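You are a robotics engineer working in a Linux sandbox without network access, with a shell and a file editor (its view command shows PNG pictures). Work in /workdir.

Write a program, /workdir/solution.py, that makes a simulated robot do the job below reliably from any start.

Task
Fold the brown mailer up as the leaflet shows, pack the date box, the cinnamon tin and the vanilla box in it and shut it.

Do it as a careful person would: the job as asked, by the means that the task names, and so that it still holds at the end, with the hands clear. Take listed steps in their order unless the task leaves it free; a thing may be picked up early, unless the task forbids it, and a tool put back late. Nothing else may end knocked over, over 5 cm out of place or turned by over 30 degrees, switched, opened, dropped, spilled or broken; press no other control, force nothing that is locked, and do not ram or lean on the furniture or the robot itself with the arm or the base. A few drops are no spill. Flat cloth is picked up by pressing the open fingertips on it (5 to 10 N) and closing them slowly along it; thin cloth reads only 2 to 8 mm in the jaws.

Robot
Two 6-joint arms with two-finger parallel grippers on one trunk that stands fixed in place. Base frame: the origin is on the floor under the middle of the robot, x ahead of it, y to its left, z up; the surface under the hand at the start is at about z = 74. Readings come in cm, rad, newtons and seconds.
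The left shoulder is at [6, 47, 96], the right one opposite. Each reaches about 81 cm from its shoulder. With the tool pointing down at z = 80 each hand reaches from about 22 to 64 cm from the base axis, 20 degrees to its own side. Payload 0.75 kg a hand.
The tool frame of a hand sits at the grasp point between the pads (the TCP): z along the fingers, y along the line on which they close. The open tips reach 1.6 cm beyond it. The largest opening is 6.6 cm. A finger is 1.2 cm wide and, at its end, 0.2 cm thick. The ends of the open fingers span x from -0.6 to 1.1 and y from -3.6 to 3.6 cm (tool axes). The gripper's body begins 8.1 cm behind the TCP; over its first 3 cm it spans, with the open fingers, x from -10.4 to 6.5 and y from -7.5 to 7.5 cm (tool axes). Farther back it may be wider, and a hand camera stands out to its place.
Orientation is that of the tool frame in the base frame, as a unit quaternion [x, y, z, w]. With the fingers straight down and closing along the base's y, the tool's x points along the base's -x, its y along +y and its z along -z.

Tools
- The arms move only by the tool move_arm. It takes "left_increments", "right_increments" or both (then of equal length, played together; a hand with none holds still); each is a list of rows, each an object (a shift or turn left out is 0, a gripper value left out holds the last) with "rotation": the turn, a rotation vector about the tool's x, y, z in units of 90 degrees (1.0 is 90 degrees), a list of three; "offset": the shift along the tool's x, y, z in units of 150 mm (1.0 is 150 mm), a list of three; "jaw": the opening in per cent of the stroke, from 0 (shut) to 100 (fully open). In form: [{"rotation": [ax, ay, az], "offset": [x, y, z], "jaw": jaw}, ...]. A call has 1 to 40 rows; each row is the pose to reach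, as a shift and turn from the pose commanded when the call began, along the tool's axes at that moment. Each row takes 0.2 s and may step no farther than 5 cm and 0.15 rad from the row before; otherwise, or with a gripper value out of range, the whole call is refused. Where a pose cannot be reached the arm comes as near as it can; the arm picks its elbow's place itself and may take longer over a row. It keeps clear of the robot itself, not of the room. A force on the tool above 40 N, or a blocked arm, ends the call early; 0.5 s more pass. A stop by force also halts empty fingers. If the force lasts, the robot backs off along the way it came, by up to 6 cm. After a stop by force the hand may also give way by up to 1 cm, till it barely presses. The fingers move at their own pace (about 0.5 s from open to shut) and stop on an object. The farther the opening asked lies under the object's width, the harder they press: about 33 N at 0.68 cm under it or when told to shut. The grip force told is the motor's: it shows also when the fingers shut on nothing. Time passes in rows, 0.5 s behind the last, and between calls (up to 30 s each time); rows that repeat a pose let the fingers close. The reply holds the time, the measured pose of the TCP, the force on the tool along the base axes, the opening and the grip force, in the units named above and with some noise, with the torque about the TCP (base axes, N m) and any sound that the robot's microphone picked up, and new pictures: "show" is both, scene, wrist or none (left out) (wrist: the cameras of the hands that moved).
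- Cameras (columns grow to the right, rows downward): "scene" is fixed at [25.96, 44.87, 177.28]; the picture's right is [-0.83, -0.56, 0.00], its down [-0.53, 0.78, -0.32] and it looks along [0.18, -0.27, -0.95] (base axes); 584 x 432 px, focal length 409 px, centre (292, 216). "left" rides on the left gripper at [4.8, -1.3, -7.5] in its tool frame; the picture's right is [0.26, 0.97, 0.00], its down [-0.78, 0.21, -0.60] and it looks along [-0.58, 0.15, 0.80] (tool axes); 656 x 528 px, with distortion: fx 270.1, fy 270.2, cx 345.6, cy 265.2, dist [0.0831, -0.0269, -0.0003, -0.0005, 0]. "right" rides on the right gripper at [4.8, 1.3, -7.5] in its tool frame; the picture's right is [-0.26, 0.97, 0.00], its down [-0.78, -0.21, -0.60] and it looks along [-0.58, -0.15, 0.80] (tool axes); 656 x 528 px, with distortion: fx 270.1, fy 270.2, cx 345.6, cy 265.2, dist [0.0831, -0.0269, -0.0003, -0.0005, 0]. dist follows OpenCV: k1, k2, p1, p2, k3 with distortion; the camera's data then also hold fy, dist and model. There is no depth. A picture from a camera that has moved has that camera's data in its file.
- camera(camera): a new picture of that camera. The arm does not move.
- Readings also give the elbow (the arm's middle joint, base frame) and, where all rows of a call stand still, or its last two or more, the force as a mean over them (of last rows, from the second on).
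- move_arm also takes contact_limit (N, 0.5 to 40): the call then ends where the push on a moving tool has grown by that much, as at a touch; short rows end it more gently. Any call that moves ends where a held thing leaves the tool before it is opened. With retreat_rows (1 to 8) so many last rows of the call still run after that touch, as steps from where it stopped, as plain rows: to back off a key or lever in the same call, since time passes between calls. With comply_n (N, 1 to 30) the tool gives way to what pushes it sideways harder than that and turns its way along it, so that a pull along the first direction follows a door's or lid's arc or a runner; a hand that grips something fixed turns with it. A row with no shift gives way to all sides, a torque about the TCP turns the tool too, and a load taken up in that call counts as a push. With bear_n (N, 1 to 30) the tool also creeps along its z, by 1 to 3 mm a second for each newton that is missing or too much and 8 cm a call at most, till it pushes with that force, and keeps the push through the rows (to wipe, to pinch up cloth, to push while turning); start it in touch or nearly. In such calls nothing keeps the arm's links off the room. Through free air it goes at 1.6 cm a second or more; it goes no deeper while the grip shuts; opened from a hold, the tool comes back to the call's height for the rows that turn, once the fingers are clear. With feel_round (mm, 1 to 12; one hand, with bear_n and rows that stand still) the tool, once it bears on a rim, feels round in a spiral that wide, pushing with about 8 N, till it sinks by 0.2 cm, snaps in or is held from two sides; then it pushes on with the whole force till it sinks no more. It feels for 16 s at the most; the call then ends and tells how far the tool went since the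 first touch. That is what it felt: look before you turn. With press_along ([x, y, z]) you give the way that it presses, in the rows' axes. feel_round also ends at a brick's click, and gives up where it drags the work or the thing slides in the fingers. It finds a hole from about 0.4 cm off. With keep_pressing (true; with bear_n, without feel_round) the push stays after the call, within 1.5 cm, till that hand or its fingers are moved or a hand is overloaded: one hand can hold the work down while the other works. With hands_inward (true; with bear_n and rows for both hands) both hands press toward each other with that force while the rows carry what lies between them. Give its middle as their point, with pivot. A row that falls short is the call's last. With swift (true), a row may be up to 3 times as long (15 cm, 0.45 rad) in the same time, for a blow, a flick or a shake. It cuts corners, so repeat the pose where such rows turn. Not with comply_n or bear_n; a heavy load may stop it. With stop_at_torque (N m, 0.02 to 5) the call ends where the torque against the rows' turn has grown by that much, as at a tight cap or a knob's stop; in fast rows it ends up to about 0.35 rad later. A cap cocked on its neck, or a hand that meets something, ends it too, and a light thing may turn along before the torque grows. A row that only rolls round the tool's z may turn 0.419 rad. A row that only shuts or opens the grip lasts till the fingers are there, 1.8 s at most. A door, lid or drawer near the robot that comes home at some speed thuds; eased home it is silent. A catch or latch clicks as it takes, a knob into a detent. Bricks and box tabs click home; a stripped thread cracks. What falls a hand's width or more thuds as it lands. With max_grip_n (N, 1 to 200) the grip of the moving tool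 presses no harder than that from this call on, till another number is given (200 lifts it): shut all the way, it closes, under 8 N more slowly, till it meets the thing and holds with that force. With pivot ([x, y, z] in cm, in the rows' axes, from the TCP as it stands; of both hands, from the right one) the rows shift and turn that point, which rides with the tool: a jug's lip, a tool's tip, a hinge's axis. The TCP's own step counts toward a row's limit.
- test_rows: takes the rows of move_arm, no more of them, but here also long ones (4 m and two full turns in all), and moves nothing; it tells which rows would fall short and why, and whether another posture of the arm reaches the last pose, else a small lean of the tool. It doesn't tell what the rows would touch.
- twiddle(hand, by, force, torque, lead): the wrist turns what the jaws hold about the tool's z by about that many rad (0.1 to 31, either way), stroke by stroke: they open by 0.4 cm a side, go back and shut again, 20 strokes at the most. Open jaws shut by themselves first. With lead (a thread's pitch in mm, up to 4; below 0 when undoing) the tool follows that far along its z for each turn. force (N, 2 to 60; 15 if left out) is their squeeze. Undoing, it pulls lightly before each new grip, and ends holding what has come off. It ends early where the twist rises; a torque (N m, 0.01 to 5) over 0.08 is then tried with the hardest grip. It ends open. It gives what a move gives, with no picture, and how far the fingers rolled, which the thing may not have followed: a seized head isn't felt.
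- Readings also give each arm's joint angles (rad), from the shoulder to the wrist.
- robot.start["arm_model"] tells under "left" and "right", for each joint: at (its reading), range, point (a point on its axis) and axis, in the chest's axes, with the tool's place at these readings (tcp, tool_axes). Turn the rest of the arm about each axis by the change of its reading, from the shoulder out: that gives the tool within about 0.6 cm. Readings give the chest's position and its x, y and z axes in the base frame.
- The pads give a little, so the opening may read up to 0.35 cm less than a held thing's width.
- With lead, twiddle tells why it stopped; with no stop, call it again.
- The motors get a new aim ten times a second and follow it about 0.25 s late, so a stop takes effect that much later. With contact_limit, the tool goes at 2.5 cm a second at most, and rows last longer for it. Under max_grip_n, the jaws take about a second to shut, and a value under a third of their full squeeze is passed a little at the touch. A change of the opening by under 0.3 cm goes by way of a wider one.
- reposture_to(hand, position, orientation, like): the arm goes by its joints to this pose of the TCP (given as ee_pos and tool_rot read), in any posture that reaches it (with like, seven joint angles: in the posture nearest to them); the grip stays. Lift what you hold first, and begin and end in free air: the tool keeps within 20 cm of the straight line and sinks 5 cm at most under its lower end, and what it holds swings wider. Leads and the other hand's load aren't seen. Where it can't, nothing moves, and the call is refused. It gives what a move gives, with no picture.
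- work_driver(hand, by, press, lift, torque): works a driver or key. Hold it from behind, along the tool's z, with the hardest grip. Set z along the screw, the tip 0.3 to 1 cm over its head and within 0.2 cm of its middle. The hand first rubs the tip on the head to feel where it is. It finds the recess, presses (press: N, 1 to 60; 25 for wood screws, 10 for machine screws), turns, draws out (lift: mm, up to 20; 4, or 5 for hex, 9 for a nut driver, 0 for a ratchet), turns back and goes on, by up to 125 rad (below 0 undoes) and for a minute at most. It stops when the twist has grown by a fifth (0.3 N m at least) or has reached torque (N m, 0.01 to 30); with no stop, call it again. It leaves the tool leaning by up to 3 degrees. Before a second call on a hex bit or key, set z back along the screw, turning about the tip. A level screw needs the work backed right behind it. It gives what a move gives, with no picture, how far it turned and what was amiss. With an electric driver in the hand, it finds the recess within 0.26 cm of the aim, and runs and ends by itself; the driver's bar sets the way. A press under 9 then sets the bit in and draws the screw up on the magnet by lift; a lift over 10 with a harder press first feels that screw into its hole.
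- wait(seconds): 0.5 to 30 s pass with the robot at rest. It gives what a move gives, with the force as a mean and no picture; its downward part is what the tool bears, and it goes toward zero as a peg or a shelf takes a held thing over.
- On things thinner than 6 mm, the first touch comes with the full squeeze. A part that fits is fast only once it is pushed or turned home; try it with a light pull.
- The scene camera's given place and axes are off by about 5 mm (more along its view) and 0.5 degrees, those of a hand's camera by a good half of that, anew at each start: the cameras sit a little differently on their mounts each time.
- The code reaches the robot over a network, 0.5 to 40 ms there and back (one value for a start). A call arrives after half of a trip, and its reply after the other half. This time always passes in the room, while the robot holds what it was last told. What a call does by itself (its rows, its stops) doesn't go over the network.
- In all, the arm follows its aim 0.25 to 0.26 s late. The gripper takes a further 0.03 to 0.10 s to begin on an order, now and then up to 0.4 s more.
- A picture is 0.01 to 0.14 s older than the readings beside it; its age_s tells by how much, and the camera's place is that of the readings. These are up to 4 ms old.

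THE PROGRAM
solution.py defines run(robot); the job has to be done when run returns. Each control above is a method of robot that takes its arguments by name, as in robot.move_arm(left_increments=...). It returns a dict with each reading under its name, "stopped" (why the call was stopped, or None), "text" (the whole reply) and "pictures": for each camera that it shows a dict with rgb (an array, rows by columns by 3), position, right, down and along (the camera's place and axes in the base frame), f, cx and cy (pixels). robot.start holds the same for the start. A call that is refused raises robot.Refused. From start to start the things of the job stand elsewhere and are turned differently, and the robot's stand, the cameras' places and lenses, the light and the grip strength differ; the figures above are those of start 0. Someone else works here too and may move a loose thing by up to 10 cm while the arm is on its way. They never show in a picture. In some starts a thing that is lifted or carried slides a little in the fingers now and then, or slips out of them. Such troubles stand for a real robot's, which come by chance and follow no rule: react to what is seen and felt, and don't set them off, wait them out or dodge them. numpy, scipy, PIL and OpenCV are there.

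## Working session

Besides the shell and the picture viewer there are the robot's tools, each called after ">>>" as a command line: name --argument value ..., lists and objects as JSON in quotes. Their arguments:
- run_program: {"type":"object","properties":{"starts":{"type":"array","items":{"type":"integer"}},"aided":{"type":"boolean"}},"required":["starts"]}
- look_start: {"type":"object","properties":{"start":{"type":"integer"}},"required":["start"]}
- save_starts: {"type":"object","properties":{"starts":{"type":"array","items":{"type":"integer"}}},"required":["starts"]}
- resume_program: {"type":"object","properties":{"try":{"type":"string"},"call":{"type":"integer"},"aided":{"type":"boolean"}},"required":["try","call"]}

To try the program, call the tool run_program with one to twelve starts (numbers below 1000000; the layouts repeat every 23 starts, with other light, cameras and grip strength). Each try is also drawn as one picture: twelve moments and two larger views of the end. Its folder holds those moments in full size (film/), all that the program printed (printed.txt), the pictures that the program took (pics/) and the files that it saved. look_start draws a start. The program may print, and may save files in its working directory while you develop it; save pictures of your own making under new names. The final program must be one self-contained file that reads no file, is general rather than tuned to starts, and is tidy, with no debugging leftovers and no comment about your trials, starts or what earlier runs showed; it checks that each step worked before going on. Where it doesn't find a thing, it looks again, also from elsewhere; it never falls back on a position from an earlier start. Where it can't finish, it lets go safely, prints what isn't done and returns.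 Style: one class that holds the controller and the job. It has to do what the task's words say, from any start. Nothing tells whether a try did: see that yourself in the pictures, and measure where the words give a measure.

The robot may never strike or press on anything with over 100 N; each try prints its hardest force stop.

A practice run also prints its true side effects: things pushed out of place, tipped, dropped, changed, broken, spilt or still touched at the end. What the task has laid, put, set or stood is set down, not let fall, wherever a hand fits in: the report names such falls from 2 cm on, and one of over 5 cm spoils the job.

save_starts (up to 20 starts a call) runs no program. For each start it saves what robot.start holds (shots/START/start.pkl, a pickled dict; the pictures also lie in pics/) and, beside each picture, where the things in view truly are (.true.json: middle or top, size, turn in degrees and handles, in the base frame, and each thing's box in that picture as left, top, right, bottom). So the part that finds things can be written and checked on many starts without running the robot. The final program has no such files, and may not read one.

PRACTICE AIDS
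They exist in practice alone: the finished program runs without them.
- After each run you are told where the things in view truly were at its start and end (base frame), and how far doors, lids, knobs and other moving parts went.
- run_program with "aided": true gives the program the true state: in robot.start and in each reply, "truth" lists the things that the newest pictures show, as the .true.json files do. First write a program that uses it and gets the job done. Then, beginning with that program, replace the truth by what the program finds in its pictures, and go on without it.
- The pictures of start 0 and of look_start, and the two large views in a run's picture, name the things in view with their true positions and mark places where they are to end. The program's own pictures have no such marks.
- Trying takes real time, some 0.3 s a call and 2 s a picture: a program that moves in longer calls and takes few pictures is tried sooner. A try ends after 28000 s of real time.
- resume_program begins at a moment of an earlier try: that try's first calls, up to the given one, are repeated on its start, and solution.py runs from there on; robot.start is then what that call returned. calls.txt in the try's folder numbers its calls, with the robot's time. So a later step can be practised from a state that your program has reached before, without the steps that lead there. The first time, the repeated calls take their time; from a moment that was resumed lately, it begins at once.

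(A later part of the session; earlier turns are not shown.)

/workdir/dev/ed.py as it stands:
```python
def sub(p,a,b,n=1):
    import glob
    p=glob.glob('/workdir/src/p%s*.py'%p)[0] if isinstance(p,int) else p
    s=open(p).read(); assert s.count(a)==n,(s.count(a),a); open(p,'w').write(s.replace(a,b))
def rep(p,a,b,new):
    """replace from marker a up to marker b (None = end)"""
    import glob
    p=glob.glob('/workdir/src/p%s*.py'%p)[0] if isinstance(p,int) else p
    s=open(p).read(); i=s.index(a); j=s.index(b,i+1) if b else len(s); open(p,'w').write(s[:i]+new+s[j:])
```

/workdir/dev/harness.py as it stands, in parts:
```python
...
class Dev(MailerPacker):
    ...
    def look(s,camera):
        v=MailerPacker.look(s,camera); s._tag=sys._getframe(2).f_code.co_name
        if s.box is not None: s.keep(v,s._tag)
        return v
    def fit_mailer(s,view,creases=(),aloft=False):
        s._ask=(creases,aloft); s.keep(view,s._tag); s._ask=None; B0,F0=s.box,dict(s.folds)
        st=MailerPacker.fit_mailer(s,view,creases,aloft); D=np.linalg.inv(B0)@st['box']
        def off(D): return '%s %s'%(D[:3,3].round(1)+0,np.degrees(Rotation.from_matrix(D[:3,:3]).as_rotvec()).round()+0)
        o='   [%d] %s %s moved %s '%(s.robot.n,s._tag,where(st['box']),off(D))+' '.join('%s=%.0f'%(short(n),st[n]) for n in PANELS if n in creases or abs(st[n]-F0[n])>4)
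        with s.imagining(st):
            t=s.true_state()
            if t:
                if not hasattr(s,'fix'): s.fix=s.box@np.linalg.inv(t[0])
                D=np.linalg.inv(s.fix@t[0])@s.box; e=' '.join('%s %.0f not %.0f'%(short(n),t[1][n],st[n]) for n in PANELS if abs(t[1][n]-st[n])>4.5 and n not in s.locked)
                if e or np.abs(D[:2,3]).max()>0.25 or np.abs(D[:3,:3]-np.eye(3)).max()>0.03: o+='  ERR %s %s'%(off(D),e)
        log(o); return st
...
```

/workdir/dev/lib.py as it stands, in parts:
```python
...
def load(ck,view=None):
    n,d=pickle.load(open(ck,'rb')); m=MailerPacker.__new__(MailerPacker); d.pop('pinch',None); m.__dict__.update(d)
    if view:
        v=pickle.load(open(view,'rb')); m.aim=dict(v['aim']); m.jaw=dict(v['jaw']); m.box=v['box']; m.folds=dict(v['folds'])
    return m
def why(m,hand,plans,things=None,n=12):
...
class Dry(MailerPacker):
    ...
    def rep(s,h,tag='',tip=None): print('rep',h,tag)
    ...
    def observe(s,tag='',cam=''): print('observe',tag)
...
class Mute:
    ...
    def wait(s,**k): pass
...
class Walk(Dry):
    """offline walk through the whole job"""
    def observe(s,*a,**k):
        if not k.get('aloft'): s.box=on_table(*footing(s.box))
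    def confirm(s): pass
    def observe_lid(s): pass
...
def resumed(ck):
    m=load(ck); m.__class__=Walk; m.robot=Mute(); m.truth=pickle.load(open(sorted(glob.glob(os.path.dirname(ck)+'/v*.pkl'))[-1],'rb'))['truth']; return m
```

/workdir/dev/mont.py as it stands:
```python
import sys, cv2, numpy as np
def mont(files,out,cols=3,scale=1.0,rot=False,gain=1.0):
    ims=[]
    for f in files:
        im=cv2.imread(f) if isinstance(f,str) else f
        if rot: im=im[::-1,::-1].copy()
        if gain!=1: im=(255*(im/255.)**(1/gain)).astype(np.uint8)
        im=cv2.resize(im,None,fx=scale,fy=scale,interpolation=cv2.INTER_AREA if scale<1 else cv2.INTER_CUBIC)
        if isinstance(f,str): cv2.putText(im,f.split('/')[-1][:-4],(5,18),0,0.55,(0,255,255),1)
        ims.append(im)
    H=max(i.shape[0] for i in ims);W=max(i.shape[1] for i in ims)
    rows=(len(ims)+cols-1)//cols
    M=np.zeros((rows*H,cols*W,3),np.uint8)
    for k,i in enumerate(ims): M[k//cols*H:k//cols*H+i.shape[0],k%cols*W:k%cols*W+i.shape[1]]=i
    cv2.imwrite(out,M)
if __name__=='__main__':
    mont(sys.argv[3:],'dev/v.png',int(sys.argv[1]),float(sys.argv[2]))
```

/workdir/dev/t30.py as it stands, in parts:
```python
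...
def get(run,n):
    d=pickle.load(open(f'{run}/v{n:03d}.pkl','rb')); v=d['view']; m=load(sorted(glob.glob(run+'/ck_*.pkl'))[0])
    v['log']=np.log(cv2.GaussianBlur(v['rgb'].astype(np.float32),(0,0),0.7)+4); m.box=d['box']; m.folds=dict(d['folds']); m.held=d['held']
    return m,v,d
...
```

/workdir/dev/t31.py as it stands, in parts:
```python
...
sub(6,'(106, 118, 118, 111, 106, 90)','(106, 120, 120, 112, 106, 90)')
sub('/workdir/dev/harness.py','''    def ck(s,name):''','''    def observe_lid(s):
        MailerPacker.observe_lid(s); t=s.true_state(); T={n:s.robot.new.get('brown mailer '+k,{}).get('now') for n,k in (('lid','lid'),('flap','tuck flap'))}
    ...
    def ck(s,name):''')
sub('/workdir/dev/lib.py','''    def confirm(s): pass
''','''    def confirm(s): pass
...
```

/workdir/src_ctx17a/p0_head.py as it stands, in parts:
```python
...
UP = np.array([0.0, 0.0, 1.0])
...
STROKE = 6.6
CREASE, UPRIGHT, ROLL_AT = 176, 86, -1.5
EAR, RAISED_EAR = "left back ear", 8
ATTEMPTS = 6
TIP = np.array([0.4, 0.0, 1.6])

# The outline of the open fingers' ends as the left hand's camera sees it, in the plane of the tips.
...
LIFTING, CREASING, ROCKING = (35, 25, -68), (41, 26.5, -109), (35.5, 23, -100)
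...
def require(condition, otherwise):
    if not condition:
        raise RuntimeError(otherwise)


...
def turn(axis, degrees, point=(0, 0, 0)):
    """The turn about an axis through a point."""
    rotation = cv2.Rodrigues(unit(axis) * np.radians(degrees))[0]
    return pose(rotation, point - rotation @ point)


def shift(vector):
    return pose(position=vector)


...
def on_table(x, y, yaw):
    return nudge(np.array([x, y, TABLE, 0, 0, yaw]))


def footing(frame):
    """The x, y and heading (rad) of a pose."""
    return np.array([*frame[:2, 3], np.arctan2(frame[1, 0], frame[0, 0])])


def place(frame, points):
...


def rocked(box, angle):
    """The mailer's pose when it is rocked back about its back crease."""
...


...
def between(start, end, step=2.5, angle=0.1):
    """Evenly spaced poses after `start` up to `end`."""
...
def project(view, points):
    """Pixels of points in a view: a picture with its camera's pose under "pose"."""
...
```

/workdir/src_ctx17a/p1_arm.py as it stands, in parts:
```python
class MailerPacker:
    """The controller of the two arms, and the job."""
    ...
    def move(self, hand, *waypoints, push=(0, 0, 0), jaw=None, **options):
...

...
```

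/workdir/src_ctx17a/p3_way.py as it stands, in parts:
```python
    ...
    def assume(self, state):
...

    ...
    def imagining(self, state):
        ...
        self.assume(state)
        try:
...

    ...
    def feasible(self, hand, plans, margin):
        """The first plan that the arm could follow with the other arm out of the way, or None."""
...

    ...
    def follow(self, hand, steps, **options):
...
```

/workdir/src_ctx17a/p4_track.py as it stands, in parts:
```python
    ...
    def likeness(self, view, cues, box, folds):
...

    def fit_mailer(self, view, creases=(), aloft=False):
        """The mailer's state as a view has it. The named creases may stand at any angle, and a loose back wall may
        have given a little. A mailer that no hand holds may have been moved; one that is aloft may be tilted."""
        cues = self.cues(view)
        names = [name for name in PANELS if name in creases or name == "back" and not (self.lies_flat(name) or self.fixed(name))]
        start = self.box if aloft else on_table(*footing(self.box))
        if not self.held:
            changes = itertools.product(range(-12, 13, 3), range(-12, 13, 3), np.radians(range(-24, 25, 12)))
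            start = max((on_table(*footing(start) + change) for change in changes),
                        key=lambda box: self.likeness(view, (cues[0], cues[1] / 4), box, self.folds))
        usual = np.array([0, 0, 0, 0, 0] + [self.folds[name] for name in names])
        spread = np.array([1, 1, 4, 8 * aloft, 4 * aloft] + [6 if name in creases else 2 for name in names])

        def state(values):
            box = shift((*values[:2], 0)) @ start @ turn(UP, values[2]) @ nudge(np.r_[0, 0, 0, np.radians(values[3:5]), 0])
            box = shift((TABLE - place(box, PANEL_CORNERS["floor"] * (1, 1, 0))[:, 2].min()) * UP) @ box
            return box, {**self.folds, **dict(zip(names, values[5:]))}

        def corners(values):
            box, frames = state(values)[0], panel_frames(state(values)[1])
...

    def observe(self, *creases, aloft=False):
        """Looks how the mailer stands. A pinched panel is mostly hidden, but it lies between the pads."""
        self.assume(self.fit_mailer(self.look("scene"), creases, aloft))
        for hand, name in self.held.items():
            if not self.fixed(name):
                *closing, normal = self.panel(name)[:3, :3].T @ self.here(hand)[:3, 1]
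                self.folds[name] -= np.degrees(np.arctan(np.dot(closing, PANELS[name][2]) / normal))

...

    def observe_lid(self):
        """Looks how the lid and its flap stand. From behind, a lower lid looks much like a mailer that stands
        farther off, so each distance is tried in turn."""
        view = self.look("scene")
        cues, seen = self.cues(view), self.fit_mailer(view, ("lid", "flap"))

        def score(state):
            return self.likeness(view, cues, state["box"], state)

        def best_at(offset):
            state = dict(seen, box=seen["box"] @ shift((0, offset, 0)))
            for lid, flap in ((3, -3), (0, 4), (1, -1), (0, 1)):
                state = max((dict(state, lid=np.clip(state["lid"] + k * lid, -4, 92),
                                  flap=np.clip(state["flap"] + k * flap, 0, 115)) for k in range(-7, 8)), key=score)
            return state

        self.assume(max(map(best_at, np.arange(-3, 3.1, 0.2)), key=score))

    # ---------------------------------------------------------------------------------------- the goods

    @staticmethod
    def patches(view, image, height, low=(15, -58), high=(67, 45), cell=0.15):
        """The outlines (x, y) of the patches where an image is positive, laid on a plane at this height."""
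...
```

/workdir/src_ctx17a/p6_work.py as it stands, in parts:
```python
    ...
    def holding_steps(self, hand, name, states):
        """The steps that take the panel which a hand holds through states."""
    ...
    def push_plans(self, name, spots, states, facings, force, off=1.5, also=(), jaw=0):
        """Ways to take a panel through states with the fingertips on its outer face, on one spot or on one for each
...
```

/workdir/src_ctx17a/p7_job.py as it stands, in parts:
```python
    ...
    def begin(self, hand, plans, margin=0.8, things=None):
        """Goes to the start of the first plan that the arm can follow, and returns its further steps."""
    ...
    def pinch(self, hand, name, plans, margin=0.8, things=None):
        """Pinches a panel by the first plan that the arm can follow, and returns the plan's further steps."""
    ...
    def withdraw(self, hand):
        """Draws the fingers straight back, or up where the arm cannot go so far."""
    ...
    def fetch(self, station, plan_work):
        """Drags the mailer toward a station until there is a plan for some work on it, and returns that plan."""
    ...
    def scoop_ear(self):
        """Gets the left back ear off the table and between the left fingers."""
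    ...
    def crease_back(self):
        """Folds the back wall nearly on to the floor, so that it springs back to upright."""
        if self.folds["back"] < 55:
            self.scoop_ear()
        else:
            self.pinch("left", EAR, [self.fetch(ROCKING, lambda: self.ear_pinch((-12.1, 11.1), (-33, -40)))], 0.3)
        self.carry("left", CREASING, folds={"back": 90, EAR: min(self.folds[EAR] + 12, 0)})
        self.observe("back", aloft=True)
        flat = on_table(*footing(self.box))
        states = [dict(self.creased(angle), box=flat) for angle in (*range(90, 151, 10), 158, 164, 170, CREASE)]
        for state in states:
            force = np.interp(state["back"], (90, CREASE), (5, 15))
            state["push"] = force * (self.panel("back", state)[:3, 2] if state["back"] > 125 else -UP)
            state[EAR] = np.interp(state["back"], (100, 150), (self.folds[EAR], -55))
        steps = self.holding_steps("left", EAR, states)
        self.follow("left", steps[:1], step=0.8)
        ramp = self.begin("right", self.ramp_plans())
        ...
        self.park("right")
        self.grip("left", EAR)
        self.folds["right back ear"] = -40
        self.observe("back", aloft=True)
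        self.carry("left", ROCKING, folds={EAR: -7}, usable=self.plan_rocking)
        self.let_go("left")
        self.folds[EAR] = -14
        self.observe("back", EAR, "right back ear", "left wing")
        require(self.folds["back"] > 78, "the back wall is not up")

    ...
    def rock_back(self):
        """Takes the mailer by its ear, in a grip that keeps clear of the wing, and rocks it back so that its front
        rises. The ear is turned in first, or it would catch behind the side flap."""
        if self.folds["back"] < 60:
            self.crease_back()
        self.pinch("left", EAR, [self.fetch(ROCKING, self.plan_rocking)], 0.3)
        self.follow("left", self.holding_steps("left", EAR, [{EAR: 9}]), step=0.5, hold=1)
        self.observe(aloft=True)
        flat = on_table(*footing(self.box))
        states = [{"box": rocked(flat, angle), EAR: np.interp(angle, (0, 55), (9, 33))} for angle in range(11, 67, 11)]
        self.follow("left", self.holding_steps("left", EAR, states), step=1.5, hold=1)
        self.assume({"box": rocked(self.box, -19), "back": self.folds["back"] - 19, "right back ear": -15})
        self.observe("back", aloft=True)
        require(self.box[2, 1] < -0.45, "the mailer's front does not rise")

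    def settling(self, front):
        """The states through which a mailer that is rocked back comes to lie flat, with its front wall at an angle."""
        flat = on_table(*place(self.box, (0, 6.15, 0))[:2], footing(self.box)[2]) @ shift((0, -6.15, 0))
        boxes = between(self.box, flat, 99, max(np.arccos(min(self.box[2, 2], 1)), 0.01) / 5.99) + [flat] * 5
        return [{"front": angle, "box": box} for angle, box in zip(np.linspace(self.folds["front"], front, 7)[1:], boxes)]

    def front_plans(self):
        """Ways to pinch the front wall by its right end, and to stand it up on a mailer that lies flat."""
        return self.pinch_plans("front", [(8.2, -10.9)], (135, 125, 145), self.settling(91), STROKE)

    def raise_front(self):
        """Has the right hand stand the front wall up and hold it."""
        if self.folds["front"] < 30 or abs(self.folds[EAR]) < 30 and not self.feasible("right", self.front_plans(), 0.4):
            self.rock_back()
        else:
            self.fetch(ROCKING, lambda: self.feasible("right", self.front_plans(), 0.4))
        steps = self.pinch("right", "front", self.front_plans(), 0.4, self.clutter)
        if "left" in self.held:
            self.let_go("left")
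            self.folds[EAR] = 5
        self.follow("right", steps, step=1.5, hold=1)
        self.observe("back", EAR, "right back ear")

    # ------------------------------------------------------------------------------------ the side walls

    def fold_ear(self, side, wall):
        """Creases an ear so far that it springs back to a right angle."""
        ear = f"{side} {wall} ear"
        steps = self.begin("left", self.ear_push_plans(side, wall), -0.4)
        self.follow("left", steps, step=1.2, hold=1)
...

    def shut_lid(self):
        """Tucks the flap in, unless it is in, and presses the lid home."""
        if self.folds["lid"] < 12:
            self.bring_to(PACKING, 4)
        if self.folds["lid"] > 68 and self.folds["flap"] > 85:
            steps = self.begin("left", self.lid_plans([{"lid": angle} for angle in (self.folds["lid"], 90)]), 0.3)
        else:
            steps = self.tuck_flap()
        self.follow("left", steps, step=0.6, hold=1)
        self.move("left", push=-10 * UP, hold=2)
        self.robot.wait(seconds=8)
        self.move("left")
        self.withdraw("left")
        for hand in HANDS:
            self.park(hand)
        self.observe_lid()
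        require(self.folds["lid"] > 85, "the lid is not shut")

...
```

```bash
cd /workdir/dev && cat > /tmp/e.py <<'EOF'
from ed import *
sub(4,'''    def fit_mailer(self, view, creases=(), aloft=False):
        """The mailer's state as a view has it. The named creases may stand at any angle, and a loose back wall may
        have given a little. A mailer that no hand holds may have been moved; one that is aloft may be tilted."""''',
'''    def fit_mailer(self, view, creases=(), tilts=(0, 0)):
        """The mailer's state as a view has it. The named creases may stand at any angle, and a loose back wall may
        have given a little. A mailer that no hand holds may have been moved; one that is held may be tilted about
        u and v by some such degrees."""''')
sub(4,'start = self.box if aloft else on_table(*footing(self.box))','start = self.box if tilts[0] else on_table(*footing(self.box))')
sub(4,'np.array([1, 1, 4, 8 * aloft, 4 * aloft] +','np.array([1, 1, 4, *tilts] +')
sub(4,'def observe(self, *creases, aloft=False):','def observe(self, *creases, tilts=(0, 0)):')
sub(4,'self.look("scene"), creases, aloft))','self.look("scene"), creases, tilts))')
sub(0,'ATTEMPTS = 6\n','ATTEMPTS = 6\nHANGING, ROCKED = (0, 4), (8, 4)\n')
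sub(7,'self.observe("back", aloft=True)\n        flat','self.observe("back", tilts=HANGING)\n        flat')
sub(7,'self.observe("back", aloft=True)\n        self.carry','self.observe("back", tilts=HANGING)\n        self.carry')
sub(7,'''        self.observe(aloft=True)
        steps = self.begin("left", self.flap_plans''','''        self.observe(tilts=ROCKED)
        steps = self.begin("left", self.flap_plans''')
rep(7,'''        self.pinch("left", EAR, [self.fetch(ROCKING, self.plan_rocking)], 0.3)''','''    def front_plans(self):''',
'''        self.pinch("left", EAR, [self.fetch(ROCKING, self.plan_rocking)], 0.3)
        planned = self.box
        self.follow("left", self.holding_steps("left", EAR, [{EAR: 9}]), step=0.5, hold=1)
        self.observe(tilts=HANGING)
        flat = on_table(*footing(self.box))
        states = [{"box": rocked(flat, angle), EAR: np.interp(angle, (0, 55), (9, 33))}
                  for angle in np.linspace(0, self.folds["back"] - 26, 7)[1:]]
        self.follow("left", self.holding_steps("left", EAR, states), step=1.5, hold=1)
        self.assume({"box": rocked(flat, 49), "back": 75, "right back ear": -15})
        self.observe("back", tilts=ROCKED)
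        require(self.box[2, 1] < -0.45, "the mailer's front does not rise")
        if not self.feasible("right", self.front_plans(), 0.4):
            self.swing_back(planned)

    def swing_back(self, planned):
        """Slides a rocked mailer that has swung round toward its planned place, till the right hand can get at it."""
        goal = planned @ np.linalg.inv(self.settled()) @ self.box
        states = [{"box": box} for box in between(self.box, goal, 0.8, 0.05)]
        for count, state in enumerate(states, 1):
            with self.imagining(state):
                if self.feasible("right", self.front_plans(), 0.8):
                    break
        plan = {"steps": self.holding_steps("left", EAR, states[:count + 1]), "from": self.aim["left"], "avoid": [],
                "touch": [EAR]}
        require(self.feasible("left", [plan], 0), "the mailer has swung out of reach")
        self.follow("left", plan["steps"], step=1, hold=1)
        self.observe("back", tilts=ROCKED)

    def settled(self):
        """Where a mailer that is rocked back would come to lie."""
        return on_table(*place(self.box, (0, 6.15, 0))[:2], footing(self.box)[2]) @ shift((0, -6.15, 0))

    def settling(self, front):
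        """The states through which a mailer that is rocked back comes to lie flat, with its front wall at an angle."""
        flat = self.settled()
        boxes = between(self.box, flat, 99, max(np.arccos(min(self.box[2, 2], 1)), 0.01) / 5.99) + [flat] * 5
        return [{"front": angle, "box": box} for angle, box in zip(np.linspace(self.folds["front"], front, 7)[1:], boxes)]

''')
sub(7,'''        if self.folds["back"] < 55:
            self.scoop_ear()''','''        if self.folds["back"] > LEANING:
            return
        if self.folds["back"] < 55:
            self.scoop_ear()''')
sub(7,'require(self.folds["back"] > 78, "the back wall is not up")','require(self.folds["back"] > LEANING, "the back wall is not up")')
sub(0,'CREASE, UPRIGHT, ROLL_AT = 176, 86, -1.5','CREASE, UPRIGHT, LEANING, ROLL_AT = 176, 86, 74, -1.5')
sub('/workdir/dev/harness.py','def fit_mailer(s,view,creases=(),aloft=False):\n        s._ask=(creases,aloft)','def fit_mailer(s,view,creases=(),tilts=(0,0)):\n        s._ask=(creases,tilts)')
sub('/workdir/dev/harness.py','MailerPacker.fit_mailer(s,view,creases,aloft)','MailerPacker.fit_mailer(s,view,creases,tilts)')
sub('/workdir/dev/lib.py',"if not k.get('aloft'):","if not k.get('tilts',(0,0))[0]:")
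EOF
cp /tmp/e.py tmp_e.py && python3 tmp_e.py && grep -n aloft ../src/*.py; ls ../runs/070_start78/ck*; ls ../runs/070_start75 | head -5; ls ../runs/070_start75/film ../runs/070_start75/*.png; tail -8 ../runs/070_start75/log.txt | cut -c1-260;  tail -12 ../runs/070_start77/log.txt | cut -c1-260
```

```text
../runs/070_start78/ck_f135.pkl
../runs/070_start78/ck_f179.pkl
../runs/070_start78/ck_f304.pkl
../runs/070_start78/ck_f324.pkl
../runs/070_start78/ck_f334.pkl
../runs/070_start78/ck_s1.pkl
../runs/070_start78/ck_s2.pkl
calls.txt
ck_s1.pkl
ck_s10.pkl
ck_s2.pkl
ck_s3.pkl
../runs/070_start75/film.png

../runs/070_start75/film:
00_0s.png
01_71s.png
02_165s.png
03_297s.png
04_401s.png
05_494s.png
06_574s.png
07_614s.png
08_658s.png
09_722s.png
10_780s.png
11_826s.png
   [443] begin (33.4 12.5 -4) moved [0.1 0.4 0. ] [0. 0. 0.]   ERR [-0.1  0.6  0. ] [0. 0. 0.] 
   [446] tucked l tip [ 0.1 -2.1 11.4] err [ 0.1 -0.1  0. ] F [-3.   4.1  5.7] w 4.97
   [446] tucked r tip [-0.1 -5.3  8.5] err [-0.1 -0.2 -0.4] F [ 0.4 -1.9  0.6] w 0.0
   [448] observe_lid (33.4 11.8 -4) moved [ 0.1 -0.2  0. ] [0. 0. 0.] lid=73 flap=84  ERR [ 0.  -0.1 -0.1] [0. 0. 0.] front 84 not 90 lid 64 not 73 flap 100 not 84 Lwing 89 not 84
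   [448] lid scan (33.4 11.8 -4) lid=74 flap=83 {'lid': 64.1, 'flap': 100.4} [-0.  -0.1]
   [460] observe_lid (33.3 11.9 -3) moved [ 0.  -0.1  0. ] [0. 0. 1.] lid=87 flap=67
   [460] lid scan (33.3 11.9 -3) lid=87 flap=67 {'lid': None, 'flap': None} 
== ck s10 call 460 t=821
   [448] lid scan (33.4 11.6 -4) lid=68 flap=98 {'lid': 64.4, 'flap': 100.4} [ 0.2 -0.1]
   [460] observe_lid (33.2 11.6 -3) moved [ 0.  -0.4  0. ] [0. 0. 0.] lid=44 flap=93
   [460] lid scan (33.2 11.4 -3) lid=42 flap=98 {'lid': None, 'flap': None} 
!! [460] t=829 the lid shut: the lid is not shut (shut_lid)
== ck f460 call 460 t=829
   [467] recover (33.3 11.4 -3) moved [0.1 0.  0. ] [0. 0. 0.] lid=90 flap=93 Lwing=72 Rwing=92
   [468] observe_lid (33.3 11.4 -3) moved [0. 0. 0.] [0. 0. 0.] lid=90 flap=93
   [468] lid scan (33.3 11.4 -3) lid=90 flap=93 {'lid': None, 'flap': None} 
   [473] begin (33.3 11.4 -3) moved [0. 0. 0.] [0. 0. 0.]   ERR [ 0.1 -0.2  0. ] [0. 0. 0.] front 84 not 90 flap 88 not 93 Lwing 89 not 72
   [483] observe_lid (33.3 11.4 -3) moved [0. 0. 0.] [0. 0. 0.] lid=91 flap=92
   [483] lid scan (33.3 11.4 -3) lid=91 flap=92 {'lid': None, 'flap': None} 
== ck s10 call 483 t=875
```

View /workdir/runs/070_start75/film.png

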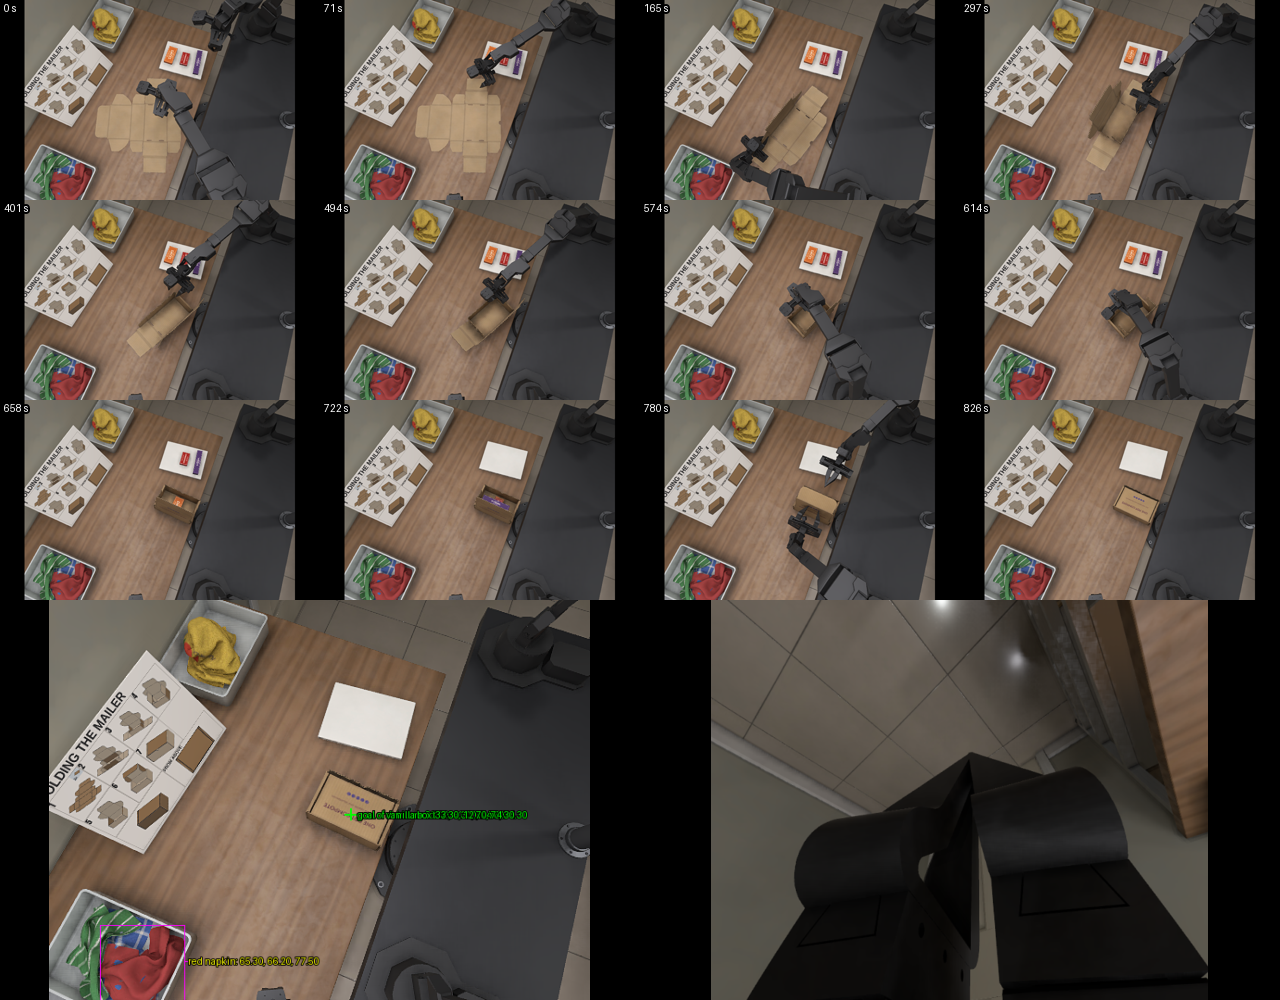

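```bash
cd /workdir/runs && ls 070_start75 | grep -v "^v[0-9]\|^ck_"; cat 070_start75/printed.txt; tail -5 070_start75/calls.txt | cut -c1-200; ls 070_start77/pics | tail -12
```

```text
calls.txt
film
film.png
log.pkl
log.txt
pics
printed.txt
solution.py
The mailer is folded, packed and shut.
  File "solution.py", line 2049, in experiment
    m.job(); m.peek('end')
             ~~~~~~^^^^^^^
  File "solution.py", line 2043, in _peek
    C.update({NAMES.get(n[13:],'floor'):x['centre'] for n,x in s.robot.new.items() if n.startswith('brown mailer')})
                                        ~^^^^^^^^^^
KeyError: 'centre'

457 818.0 s reposture_to
458 819.5 s reposture_to
459 821.0 s reposture_to
460 821.0 s camera
461 826.4 s camera
505_scene.json
505_scene.png
506_scene.json
506_scene.png
507_scene.json
507_scene.png
511_scene.json
511_scene.png
521_scene.json
521_scene.png
522_scene.json
522_scene.png
```

```bash
cd /workdir/dev && cat > t.py <<'EOF'
import pickle,glob,sys
for r in ('75','76','77','82'):
    o=[];last=None
    for f in sorted(glob.glob(f'../runs/070_start{r}/v*.pkl')):
        d=pickle.load(open(f,'rb'))
        if int(f[-7:-4])<200: continue
        t=d['truth']; x=tuple(round(t.get('brown mailer '+n,{}).get('now',-1)) for n in ('front wall','back wall'))
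        if x!=last: o.append('%s:%s%s'%(f[-7:-4],d['tag'][:9],x))
        last=x
    print(r,' '.join(o))
    print({k:(v.get('now'),v.get('centre')) for k,v in t.items() if 'mailer' in k and ('lid' in k or 'flap' in k or k=='brown mailer')})
print(pickle.load(open(f,'rb'))['truth'].get('brown mailer'))
print([v for k,v in t.items() if 'front wall' in k or 'tuck' in k or 'inner' in k])
EOF
python3 t.py | cut -c1-1500
```

```text
75 212:roll_side(90, 86) 232:bring_to(84, 86) 240:hold_fron(87, 86) 248:fold_ear(88, 86) 259:raise_fla(84, 86) 270:raise_fla(88, 86) 302:fold_wing(88, 91) 330:fold_wing(88, 88) 433:observe_l(88, 91) 448:observe_l(84, 91)
{'brown mailer': (None, [33.3, 12.3, 74.1]), 'brown mailer left lid wing': (89.2, [24.1, 13.0, 78.5]), 'brown mailer lid': (91.2, [33.3, 12.3, 81.2]), 'brown mailer tuck flap': (88.4, [32.9, 6.4, 77.7]), 'brown mailer right lid wing': (91.7, [42.4, 11.8, 78.5])}
76 209:roll_side(90, 86) 228:bring_to(84, 86) 236:hold_fron(88, 86) 244:fold_ear(89, 86) 255:raise_fla(84, 86) 266:raise_fla(88, 86) 297:fold_wing(88, 91) 324:fold_wing(89, 88) 431:observe_l(89, 91) 446:observe_l(84, 91)
{'brown mailer': (None, [33.3, 11.9, 74.1]), 'brown mailer lid': (91.2, [33.3, 11.9, 81.2]), 'brown mailer right lid wing': (96.6, [42.2, 11.9, 78.5]), 'brown mailer left lid wing': (89.2, [24.1, 12.2, 78.5]), 'brown mailer tuck flap': (88.4, [33.2, 6.0, 77.7])}
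77 212:roll_side(90, 86) 232:bring_to(84, 86) 240:hold_fron(88, 86) 248:fold_ear(89, 86) 259:raise_fla(84, 86) 270:raise_fla(89, 86) 301:fold_wing(89, 91) 409:check_pac(88, 91) 448:observe_l(84, 91)
{'brown mailer': (None, [33.4, 11.1, 74.1]), 'brown mailer right lid wing': (91.7, [42.5, 10.6, 78.5]), 'brown mailer lid': (91.2, [33.4, 11.1, 81.2]), 'brown mailer left lid wing': (89.2, [24.2, 11.8, 78.5]), 'brown mailer tuck flap': (88.4, [33.0, 5.2, 77.7])}
82 211:roll_side(90, 85) 231:bring_to(84, 85) 239:hold_fron(86, 85) 247:fold_ear(88, 85) 258:raise_fla(84, 85) 270:raise_fla(87, 85) 293:roll_side(87, 86) 308:fold_wing(87, 91) 323:hold_fron(88, 91) 336:fold_wing(88, 90) 440:observe_l(88, 91) 455:observe_l(84, 91)
{'brown mailer': (None, [33.1, 11.2, 74.1]), 'brown mailer left lid wing': (89.2, [23.9, 12.3, 78.5]), 'brown mailer lid': (91.2, [33.1, 11.3, 81.2]), 'brown mailer tuck flap': (88.4, [32.5, 5.4, 77.7]), 'brown mailer right lid wing': (89.2, [42.3, 10.4, 78.5])}
{'name': 'brown mailer', 'centre': [33.1, 11.2, 74.1], 'size': [20.6, 12.3, 0.3], 'yaw': -6.0, 'tilt': 0, 'foot_top_z': [74.0, 74.3]}
[{'name': 'brown mailer front wall', 'centre': [32.5, 4.7, 77.8], 'moves': 'turns', 'axis': [-0.99, 0.1, 0.0], 'pivot': [32.5, 5.1, 74.1], 'now': 83.5, 'shut_open': [90.0, 0.0]}, {'name': 'brown mailer left inner wall', 'centre': [23.5, 12.2, 78.0], 'handles': [[23.6, 12.2, 75.1]], 'moves': 'turns', 'axis': [0.1, 0.99, 0.0], 'pivot': [23.5, 12.2, 81.6], 'now': 99.4, 'shut_open': [90.0, 0.0]}, {'name': 'brown mailer tuck flap', 'centre': [32.5, 5.4, 77.7], 'handles': [[32.5, 5.4, 75.2]], 'moves': 'turns', 'axis': [0.99, -0.1, 0.0], 'pivot': [32.5, 5.3, 81.0], 'now': 88.4, 'shut_open': [90.0, 0.0]}, {'name': 'brown mailer right inner wall', 'centre': [42.7, 10.3, 78.0],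 'handles': [[42.7, 10.3, 75.1]], 'moves': 'turns', 'axis': [-0.1, -0.99, 0.0], 'pivot': [42.8, 10.3, 81.6], 'now': 98.7, 'shut_open': [90.0, 0.0]}]
```

```bash
cd /workdir/dev && cat t30.py | head -30; cat > t.py <<'EOF'
from lib import *
from t30 import get
ims=[]
for r,n in (('75',460),('76',None),('77',460),('77',468),('82',None)):
    run=f'../runs/070_start{r}'
    if n is None: n=int(sorted(glob.glob(run+'/v*.pkl'))[-2][-7:-4])
    m,view,d=get(run,n)
    cues=m.cues(view)
    best=[]
    for lid,flap in ((90,90),(80,92),(70,98),(64,100),(44,93),(20,60)):
        sc=max((m.likeness(view,cues,m.box@shift((a,b,0)),dict(m.folds,lid=lid,flap=flap)),a,b) for a in np.arange(-.4,.5,.2) for b in np.arange(-1.4,1.5,.2))
        best.append('%d/%d: %.0f (%.1f %.1f)'%(lid,flap,*sc))
    print(r,n,d['tag'],best)
    c=project(view,m.box[:3,3]).astype(int); ims.append(cv2.resize(view['rgb'][c[1]-70:c[1]+60,c[0]-70:c[0]+70],None,fx=3,fy=3))
cv2.imwrite('v.png',np.hstack(ims[:4])[...,::-1])
EOF
OMP_NUM_THREADS=1 python3 t.py
```

```text
from lib import *
import cv2
def get(run,n):
    d=pickle.load(open(f'{run}/v{n:03d}.pkl','rb')); v=d['view']; m=load(sorted(glob.glob(run+'/ck_*.pkl'))[0])
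    v['log']=np.log(cv2.GaussianBlur(v['rgb'].astype(np.float32),(0,0),0.7)+4); m.box=d['box']; m.folds=dict(d['folds']); m.held=d['held']
    return m,v,d
if __name__=='__main__':
  R='../runs/067_start28'
  for n,dv0,lids,flaps in ((444,0.6,range(-4,9,1),range(36,56,2)),(476,2.4,range(15,42,2),range(56,90,3)),(511,-0.1,range(48,70,2),range(28,52,3))):
    m,v,d=get(R,n); cu=m.cues(v); res=[]; t0=time.time()
    for dv in np.arange(-0.6,3.1,0.2) if n==476 else np.arange(-1,1.3,0.15):
        b=m.box@shift((0,dv,0))
        res.append(max((m.likeness(v,cu,b,dict(m.folds,lid=l,flap=f)),round(dv,2),l,f) for l in lids for f in flaps))
    print(n,'true dv',dv0,' '.join('%.2f:%d(%d,%d)'%(r[1],r[0],r[2],r[3]) for r in res),time.time()-t0)
75 460 observe_lid ['90/90: 5658 (0.2 -0.2)', '80/92: 5278 (0.2 -0.0)', '70/98: 5207 (0.0 -0.2)', '64/100: 5106 (0.0 -0.2)', '44/93: 3984 (0.2 -0.0)', '20/60: 3840 (0.2 -0.0)']
76 458 observe_lid ['90/90: 3814 (0.2 -0.0)', '80/92: 3535 (0.0 -0.0)', '70/98: 3289 (0.0 0.2)', '64/100: 3216 (-0.2 0.2)', '44/93: 2975 (0.0 0.2)', '20/60: 2818 (0.2 0.2)']
77 460 observe_lid ['90/90: 3934 (0.0 -0.6)', '80/92: 3182 (0.0 -0.6)', '70/98: 3505 (0.0 -0.2)', '64/100: 3654 (0.0 -0.2)', '44/93: 3853 (0.0 -0.4)', '20/60: 3437 (0.2 -0.4)']
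77 468 observe_lid ['90/90: 3984 (0.0 -0.0)', '80/92: 3176 (0.0 0.4)', '70/98: 3472 (0.0 0.4)', '64/100: 3601 (0.0 0.2)', '44/93: 3758 (0.0 0.2)', '20/60: 3358 (0.0 0.2)']
82 467 observe_lid ['90/90: 6082 (0.2 -0.4)', '80/92: 5859 (0.2 -0.4)', '70/98: 5243 (0.2 -0.6)', '64/100: 4976 (0.2 -0.4)', '44/93: 4796 (0.2 -0.2)', '20/60: 5034 (0.2 -0.4)']
```

View /workdir/dev/v.png

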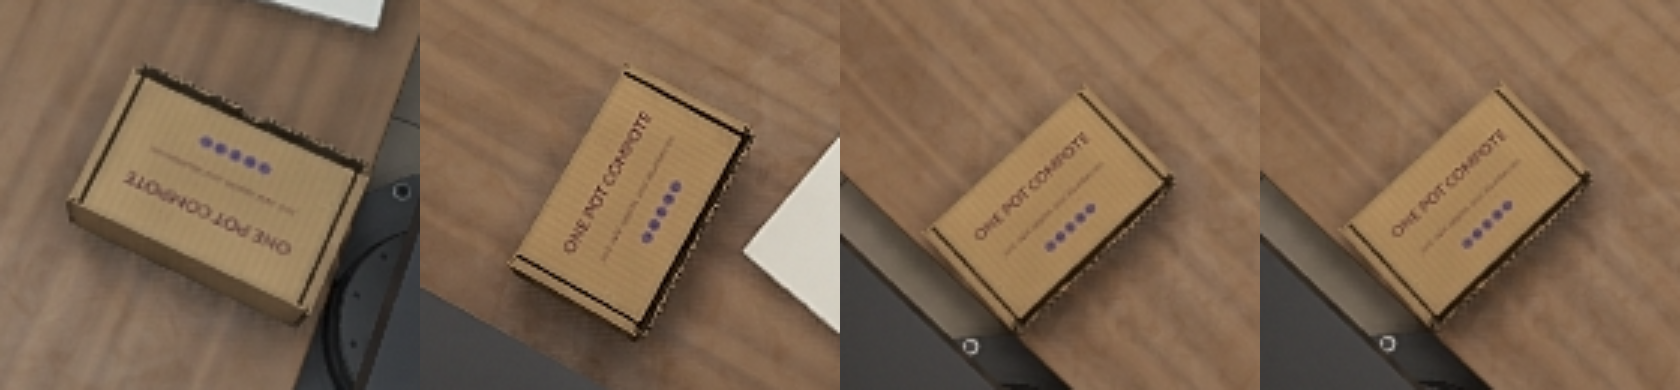

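```bash
cd /workdir/dev && cat > t.py <<'EOF'
from lib import *
from t30 import get
for f in sorted(glob.glob('../runs/06[5-9]_*/v*.pkl')+glob.glob('../runs/070_*/v*.pkl')):
    if int(f[-7:-4])<400: continue
    d=pickle.load(open(f,'rb'))
    if d['tag']!='observe_lid' and d['tag']!='recover': continue
    tl,tf=[d['truth'].get('brown mailer '+k,{}).get('now') if 'brown mailer '+k in d['new'] else None for k in ('lid','tuck flap')]
    if tl is not None and tl<10: continue
    try: m,view,d=get(os.path.dirname(f),int(f[-7:-4]))
    except Exception as e: continue
    cues=m.cues(view); best=[]
    for lid,flap in ((90,90),(tl or 80,tf or 92),(44,93)):
        sc=max((m.likeness(view,cues,m.box@shift((a,b,0)),dict(m.folds,lid=lid,flap=flap)),a,b) for a in np.arange(-.4,.5,.2) for b in np.arange(-2.4,2.5,.2))
        best.append('%d/%d: %.0f (%.1f %.1f)'%(lid,flap,*sc))
    print(f[8:],d['tag'],tl,tf,best)
EOF
OMP_NUM_THREADS=1 python3 t.py | cut -c1-200
```

```text
066_start28/v469.pkl recover None None ['90/90: 3568 (0.4 -0.4)', '80/92: 3673 (0.4 -0.2)', '44/93: 4273 (0.4 -0.4)']
066_start28/v470.pkl recover None None ['90/90: 3565 (0.2 -2.2)', '80/92: 3675 (0.4 -2.2)', '44/93: 4270 (0.2 -2.4)']
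066_start28/v478.pkl recover None None ['90/90: 3538 (0.2 -2.2)', '80/92: 3647 (0.4 -2.2)', '44/93: 4250 (0.2 -2.4)']
066_start28/v479.pkl recover None None ['90/90: 3559 (0.4 -2.4)', '80/92: 3682 (0.4 -2.4)', '44/93: 4263 (0.4 -2.4)']
066_start28/v486.pkl recover None None ['90/90: 3525 (0.4 -2.4)', '80/92: 3651 (0.4 -2.4)', '44/93: 4230 (0.4 -2.4)']
066_start28/v487.pkl recover None None ['90/90: 3519 (0.4 -2.4)', '80/92: 3653 (0.4 -2.4)', '44/93: 4233 (0.4 -2.4)']
066_start28/v494.pkl recover None None ['90/90: 3534 (0.4 -2.4)', '80/92: 3652 (0.4 -2.4)', '44/93: 4242 (0.4 -2.4)']
066_start28/v495.pkl recover None None ['90/90: 3519 (0.4 -2.4)', '80/92: 3647 (0.4 -2.4)', '44/93: 4231 (0.4 -2.4)']
066_start28/v502.pkl recover None None ['90/90: 3528 (0.4 -2.4)', '80/92: 3657 (0.4 -2.4)', '44/93: 4240 (0.4 -2.4)']
066_start28/v503.pkl recover None None ['90/90: 3507 (0.4 -2.4)', '80/92: 3634 (0.4 -2.4)', '44/93: 4216 (0.4 -2.4)']
067_start28/v470.pkl recover None None ['90/90: 3622 (0.2 -1.6)', '80/92: 3739 (0.2 -1.6)', '44/93: 4170 (0.2 -1.6)']
067_start28/v471.pkl recover None None ['90/90: 3629 (0.2 0.0)', '80/92: 3742 (0.2 0.0)', '44/93: 4144 (0.0 0.0)']
067_start28/v506.pkl recover None None ['90/90: 4007 (0.0 -0.2)', '80/92: 4170 (0.0 -0.2)', '44/93: 4425 (0.0 -2.2)']
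067_start28/v507.pkl recover None None ['90/90: 4069 (0.0 0.0)', '80/92: 4285 (0.0 0.0)', '44/93: 4471 (0.0 -2.2)']
067_start28/v541.pkl recover None None ['90/90: 4071 (0.0 1.4)', '80/92: 4227 (0.0 1.4)', '44/93: 4596 (-0.2 1.4)']
067_start28/v542.pkl recover None None ['90/90: 4193 (0.0 0.0)', '80/92: 4315 (0.0 0.0)', '44/93: 4575 (0.0 -1.8)']
067_start28/v575.pkl recover 56.5 None ['90/90: 3976 (0.0 0.0)', '56/92: 4479 (-0.2 0.0)', '44/93: 4408 (-0.2 0.8)']
067_start28/v576.pkl recover 56.5 None ['90/90: 4006 (0.0 0.0)', '56/92: 4502 (0.0 0.0)', '44/93: 4440 (-0.2 0.6)']
067_start28/v610.pkl recover 56.7 None ['90/90: 4006 (0.0 -1.0)', '56/92: 4198 (-0.2 0.4)', '44/93: 4307 (-0.2 1.2)']
067_start28/v611.pkl recover 56.7 None ['90/90: 4012 (0.2 -1.0)', '56/92: 4244 (0.0 0.4)', '44/93: 4284 (-0.2 1.2)']
068_start28/v470.pkl recover None None ['90/90: 3592 (0.4 -1.6)', '80/92: 3702 (0.4 -1.6)', '44/93: 4287 (0.4 -1.8)']
068_start28/v471.pkl observe_lid None None ['90/90: 3623 (0.4 0.0)', '80/92: 3741 (0.4 0.0)', '44/93: 4313 (0.2 -0.2)']
068_start28/v472.pkl recover None None ['90/90: 3615 (0.2 -2.4)', '80/92: 3725 (0.4 -2.4)', '44/93: 4230 (0.2 -2.4)']
068_start28/v500.pkl observe_lid None None ['90/90: 4150 (0.2 2.0)', '80/92: 4315 (0.2 2.0)', '44/93: 4462 (0.0 0.0)']
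069_start28/v455.pkl observe_lid 64.1 None ['90/90: 1748 (0.2 -1.0)', '64/92: 1875 (0.2 -0.2)', '44/93: 1410 (0.2 1.2)']
069_start28/v467.pkl observe_lid None None ['90/90: 4931 (0.2 -0.2)', '80/92: 4625 (0.2 -0.2)', '44/93: 4020 (0.2 -0.2)']
070_start75/v448.pkl observe_lid 64.1 100.4 ['90/90: 2096 (0.0 -0.8)', '64/100: 2098 (0.0 -0.4)', '44/93: 1650 (0.0 1.0)']
070_start75/v460.pkl observe_lid None None ['90/90: 5658 (0.2 -0.2)', '80/92: 5278 (0.2 0.0)', '44/93: 3984 (0.2 0.0)']
070_start76/v446.pkl observe_lid 66.2 100.3 ['90/90: 2341 (0.2 -0.2)', '66/100: 2572 (0.2 0.0)', '44/93: 1962 (0.0 0.0)']
070_start76/v458.pkl observe_lid None None ['90/90: 3814 (0.2 0.0)', '80/92: 3535 (0.0 0.0)', '44/93: 2975 (0.0 0.2)']
070_start77/v448.pkl observe_lid 64.4 100.4 ['90/90: 1952 (0.2 -0.4)', '64/100: 2253 (0.2 -0.6)', '44/93: 1817 (0.2 -0.6)']
070_start77/v460.pkl observe_lid None None ['90/90: 3934 (0.0 -0.6)', '80/92: 3182 (0.0 -0.6)', '44/93: 3853 (0.0 -0.4)']
070_start77/v467.pkl recover None None ['90/90: 3968 (0.0 0.0)', '80/92: 3137 (0.0 0.2)', '44/93: 3791 (0.0 0.2)']
070_start77/v468.pkl observe_lid None None ['90/90: 3984 (0.0 0.0)', '80/92: 3176 (0.0 0.4)', '44/93: 3758 (0.0 0.2)']
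070_start77/v469.pkl recover None None ['90/90: 3962 (0.0 0.0)', '80/92: 3160 (0.0 0.4)', '44/93: 3743 (0.0 0.2)']
070_start77/v483.pkl observe_lid None None ['90/90: 3967 (0.0 0.0)', '80/92: 3168 (0.0 0.0)', '44/93: 3760 (0.0 0.0)']
070_start82/v440.pkl observe_lid None None ['90/90: 3678 (0.0 0.8)', '80/92: 3556 (0.0 0.8)', '44/93: 2648 (0.0 0.6)']
070_start82/v455.pkl observe_lid 63.2 100.3 ['90/90: 3153 (0.4 -1.0)', '63/100: 3448 (0.2 -0.6)', '44/93: 2759 (0.2 0.0)']
070_start82/v467.pkl observe_lid None None ['90/90: 6082 (0.2 -0.4)', '80/92: 5859 (0.2 -0.4)', '44/93: 4796 (0.2 -0.2)']
```

```bash
cd /workdir/dev && cat > tmp_e.py <<'EOF'
from ed import *
rep(4,'    def observe_lid(self):','    # ---------------------------------------------------------------------------------------- the goods','''    def observe_lid(self):
        """Looks how the lid and its flap stand. From behind, a lower lid looks much like a mailer that stands
        farther off, so each distance is tried in turn. The lid's print looks like edges, so in doubt the fit that
        sets out from the expected angles wins."""
        view = self.look("scene")
        cues, seen = self.cues(view), self.fit_mailer(view, ("lid", "flap"))

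        def score(state):
            return self.likeness(view, cues, state["box"], state)

        def best_at(state, offset):
            state = dict(state, box=state["box"] @ shift((0, offset, 0)))
            for lid, flap in ((3, -3), (0, 4), (1, -1), (0, 1)):
                state = max((dict(state, lid=np.clip(state["lid"] + k * lid, -4, 92),
                                  flap=np.clip(state["flap"] + k * flap, 0, 115)) for k in range(-7, 8)), key=score)
            return state

        free, expected = (max((best_at(guess, offset) for offset in np.arange(-3, 3.1, 0.2)), key=score)
                          for guess in (seen, dict(seen, lid=self.folds["lid"], flap=self.folds["flap"])))
        self.assume(expected if score(expected) > 0.96 * score(free) else free)

''')
open('/workdir/src/p6_work.py','a').write('''
    def squaring_plans(self):
        """Ways to push the front wall upright from outside."""
        facings = [[facing] for facing in itertools.product((90, 70), (60, 50, 70), (0, 180))]
        return self.push_plans("front", (3, -11.8), [{"front": angle} for angle in (82, 87, 91)], facings, 3.0)
''')
sub(7,'''        self.move("left", push=-10 * UP, hold=2)
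        self.robot.wait(seconds=8)
        self.move("left")
''','''        self.move("left", push=-10 * UP, hold=2)
        self.held["left"] = "lid"
        self.square_front()
        del self.held["left"]
        self.move("left")
''')
sub(7,'''    def shut_lid(self):''','''    def square_front(self):
        """Pushes the front wall, which the flap has pressed outward, upright again while the lid is held down."""
        with self.imagining({}), contextlib.suppress(RuntimeError):
            self.follow("right", self.begin("right", self.squaring_plans(), 0.3), step=0.8, hold=1)
        self.robot.wait(seconds=6)
        self.withdraw("right")

    def shut_lid(self):''')
EOF
python3 tmp_e.py && cat > t.py <<'EOF'
from lib import *
m=resumed('../runs/070_start75/ck_s9.pkl')
import types
def sq(s):
    print('squaring', why(s,'right',s.squaring_plans(),n=6))
    MailerPacker.square_front(s)
Walk.square_front=sq
m.shut_lid()
EOF
OMP_NUM_THREADS=1 python3 t.py; OMP_NUM_THREADS=1 timeout 560 python3 w.py "range(23)"
```

```text
z [ 0.06  0.86 -0.5 ] lee 0.45 clear [3.2 2.  1.  0.6 0.2]
z [ 0.06  0.86 -0.5 ] lee 0.45 clear [3.2 2.  1.  0.6 0.2]
z [ 0.06  0.86 -0.5 ] lee 0.44 clear [ 0.9 -0.   0.   0.3  0.2]
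z [ 0.06  0.86 -0.5 ] lee 0.44 clear [ 0.9 -0.   0.   0.3  0.2]
z [ 0.05  0.76 -0.64] lee 0.49 clear [5.  2.4 1.1 0.6 0.2]
z [ 0.05  0.76 -0.64] lee 0.49 clear [5.  2.4 1.1 0.6 0.2]
squaring None
 0 (35 30 -91) | (36 28 -106) 2s FAIL the left wall locked: RuntimeError('the back wall is not upright') at lock_side:1772>right_back:1737>require:92
 1 (35 20 -80) | (36 23 -100) 2s FAIL the left wall locked: RuntimeError('the back wall is not upright') at lock_side:1772>right_back:1737>require:92
 2 (40 23 -66) | (36 23 -100) 2s FAIL the left wall locked: RuntimeError('the back wall is not upright') at lock_side:1772>right_back:1737>require:92
 3 (28 23 -86) | (36 23 -100) 2s FAIL the left wall locked: RuntimeError('the back wall is not upright') at lock_side:1772>right_back:1737>require:92
 4 (31 14 -74) | (36 20 -100) 5s FAIL the left wall locked: RuntimeError('the back wall is not upright') at lock_side:1772>right_back:1737>require:92
 5 (36 29 -66) | (36 23 -106) 4s FAIL the left wall locked: RuntimeError('the back wall is not upright') at lock_side:1772>right_back:1737>require:92
 6 (40 24 -69) | (36 23 -100) 2s FAIL the left wall locked: RuntimeError('the back wall is not upright') at lock_side:1772>right_back:1737>require:92
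 7 (27 32 -93) | (36 29 -100) 4s FAIL the left wall locked: RuntimeError('the back wall is not upright') at lock_side:1772>right_back:1737>require:92
 8 (32 18 -90) | (36 23 -100) 2s FAIL the left wall locked: RuntimeError('the back wall is not upright') at lock_side:1772>right_back:1737>require:92
 9 (38 32 -92) | (36 27 -94) 3s FAIL the left wall locked: RuntimeError('the back wall is not upright') at lock_side:1772>right_back:1737>require:92
10 (44 27 -57) | (36 23 -100) 7s FAIL the left wall locked: RuntimeError('the back wall is not upright') at lock_side:1772>right_back:1737>require:92
11 (32 25 -60) | (36 25 -100) 3s FAIL the left wall locked: RuntimeError('the back wall is not upright') at lock_side:1772>right_back:1737>require:92
12 (34 25 -87) | (36 24 -100) 3s FAIL the left wall locked: RuntimeError('the back wall is not upright') at lock_side:1772>right_back:1737>require:92
13 (38 11 -59) | (36 23 -100) 4s FAIL the left wall locked: RuntimeError('the back wall is not upright') at lock_side:1772>right_back:1737>require:92
14 (34 20 -79) | (36 23 -100) 2s FAIL the left wall locked: RuntimeError('the back wall is not upright') at lock_side:1772>right_back:1737>require:92
15 (44 28 -32) | (36 24 -100) 12s FAIL the left wall locked: RuntimeError('the back wall is not upright') at lock_side:1772>right_back:1737>require:92
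16 (34 32 -114) | (36 24 -106) 5s FAIL the left wall locked: RuntimeError('the back wall is not upright') at lock_side:1772>right_back:1737>require:92
17 (38 22 -66) | (36 23 -100) 3s FAIL the left wall locked: RuntimeError('the back wall is not upright') at lock_side:1772>right_back:1737>require:92
18 (34 29 -57) | (36 23 -100) 3s FAIL the left wall locked: RuntimeError('the back wall is not upright') at lock_side:1772>right_back:1737>require:92
19 (38 29 -90) | (36 26 -106) 3s FAIL the left wall locked: RuntimeError('the back wall is not upright') at lock_side:1772>right_back:1737>require:92
20 (41 30 -54) | (36 23 -100) 8s FAIL the left wall locked: RuntimeError('the back wall is not upright') at lock_side:1772>right_back:1737>require:92
```

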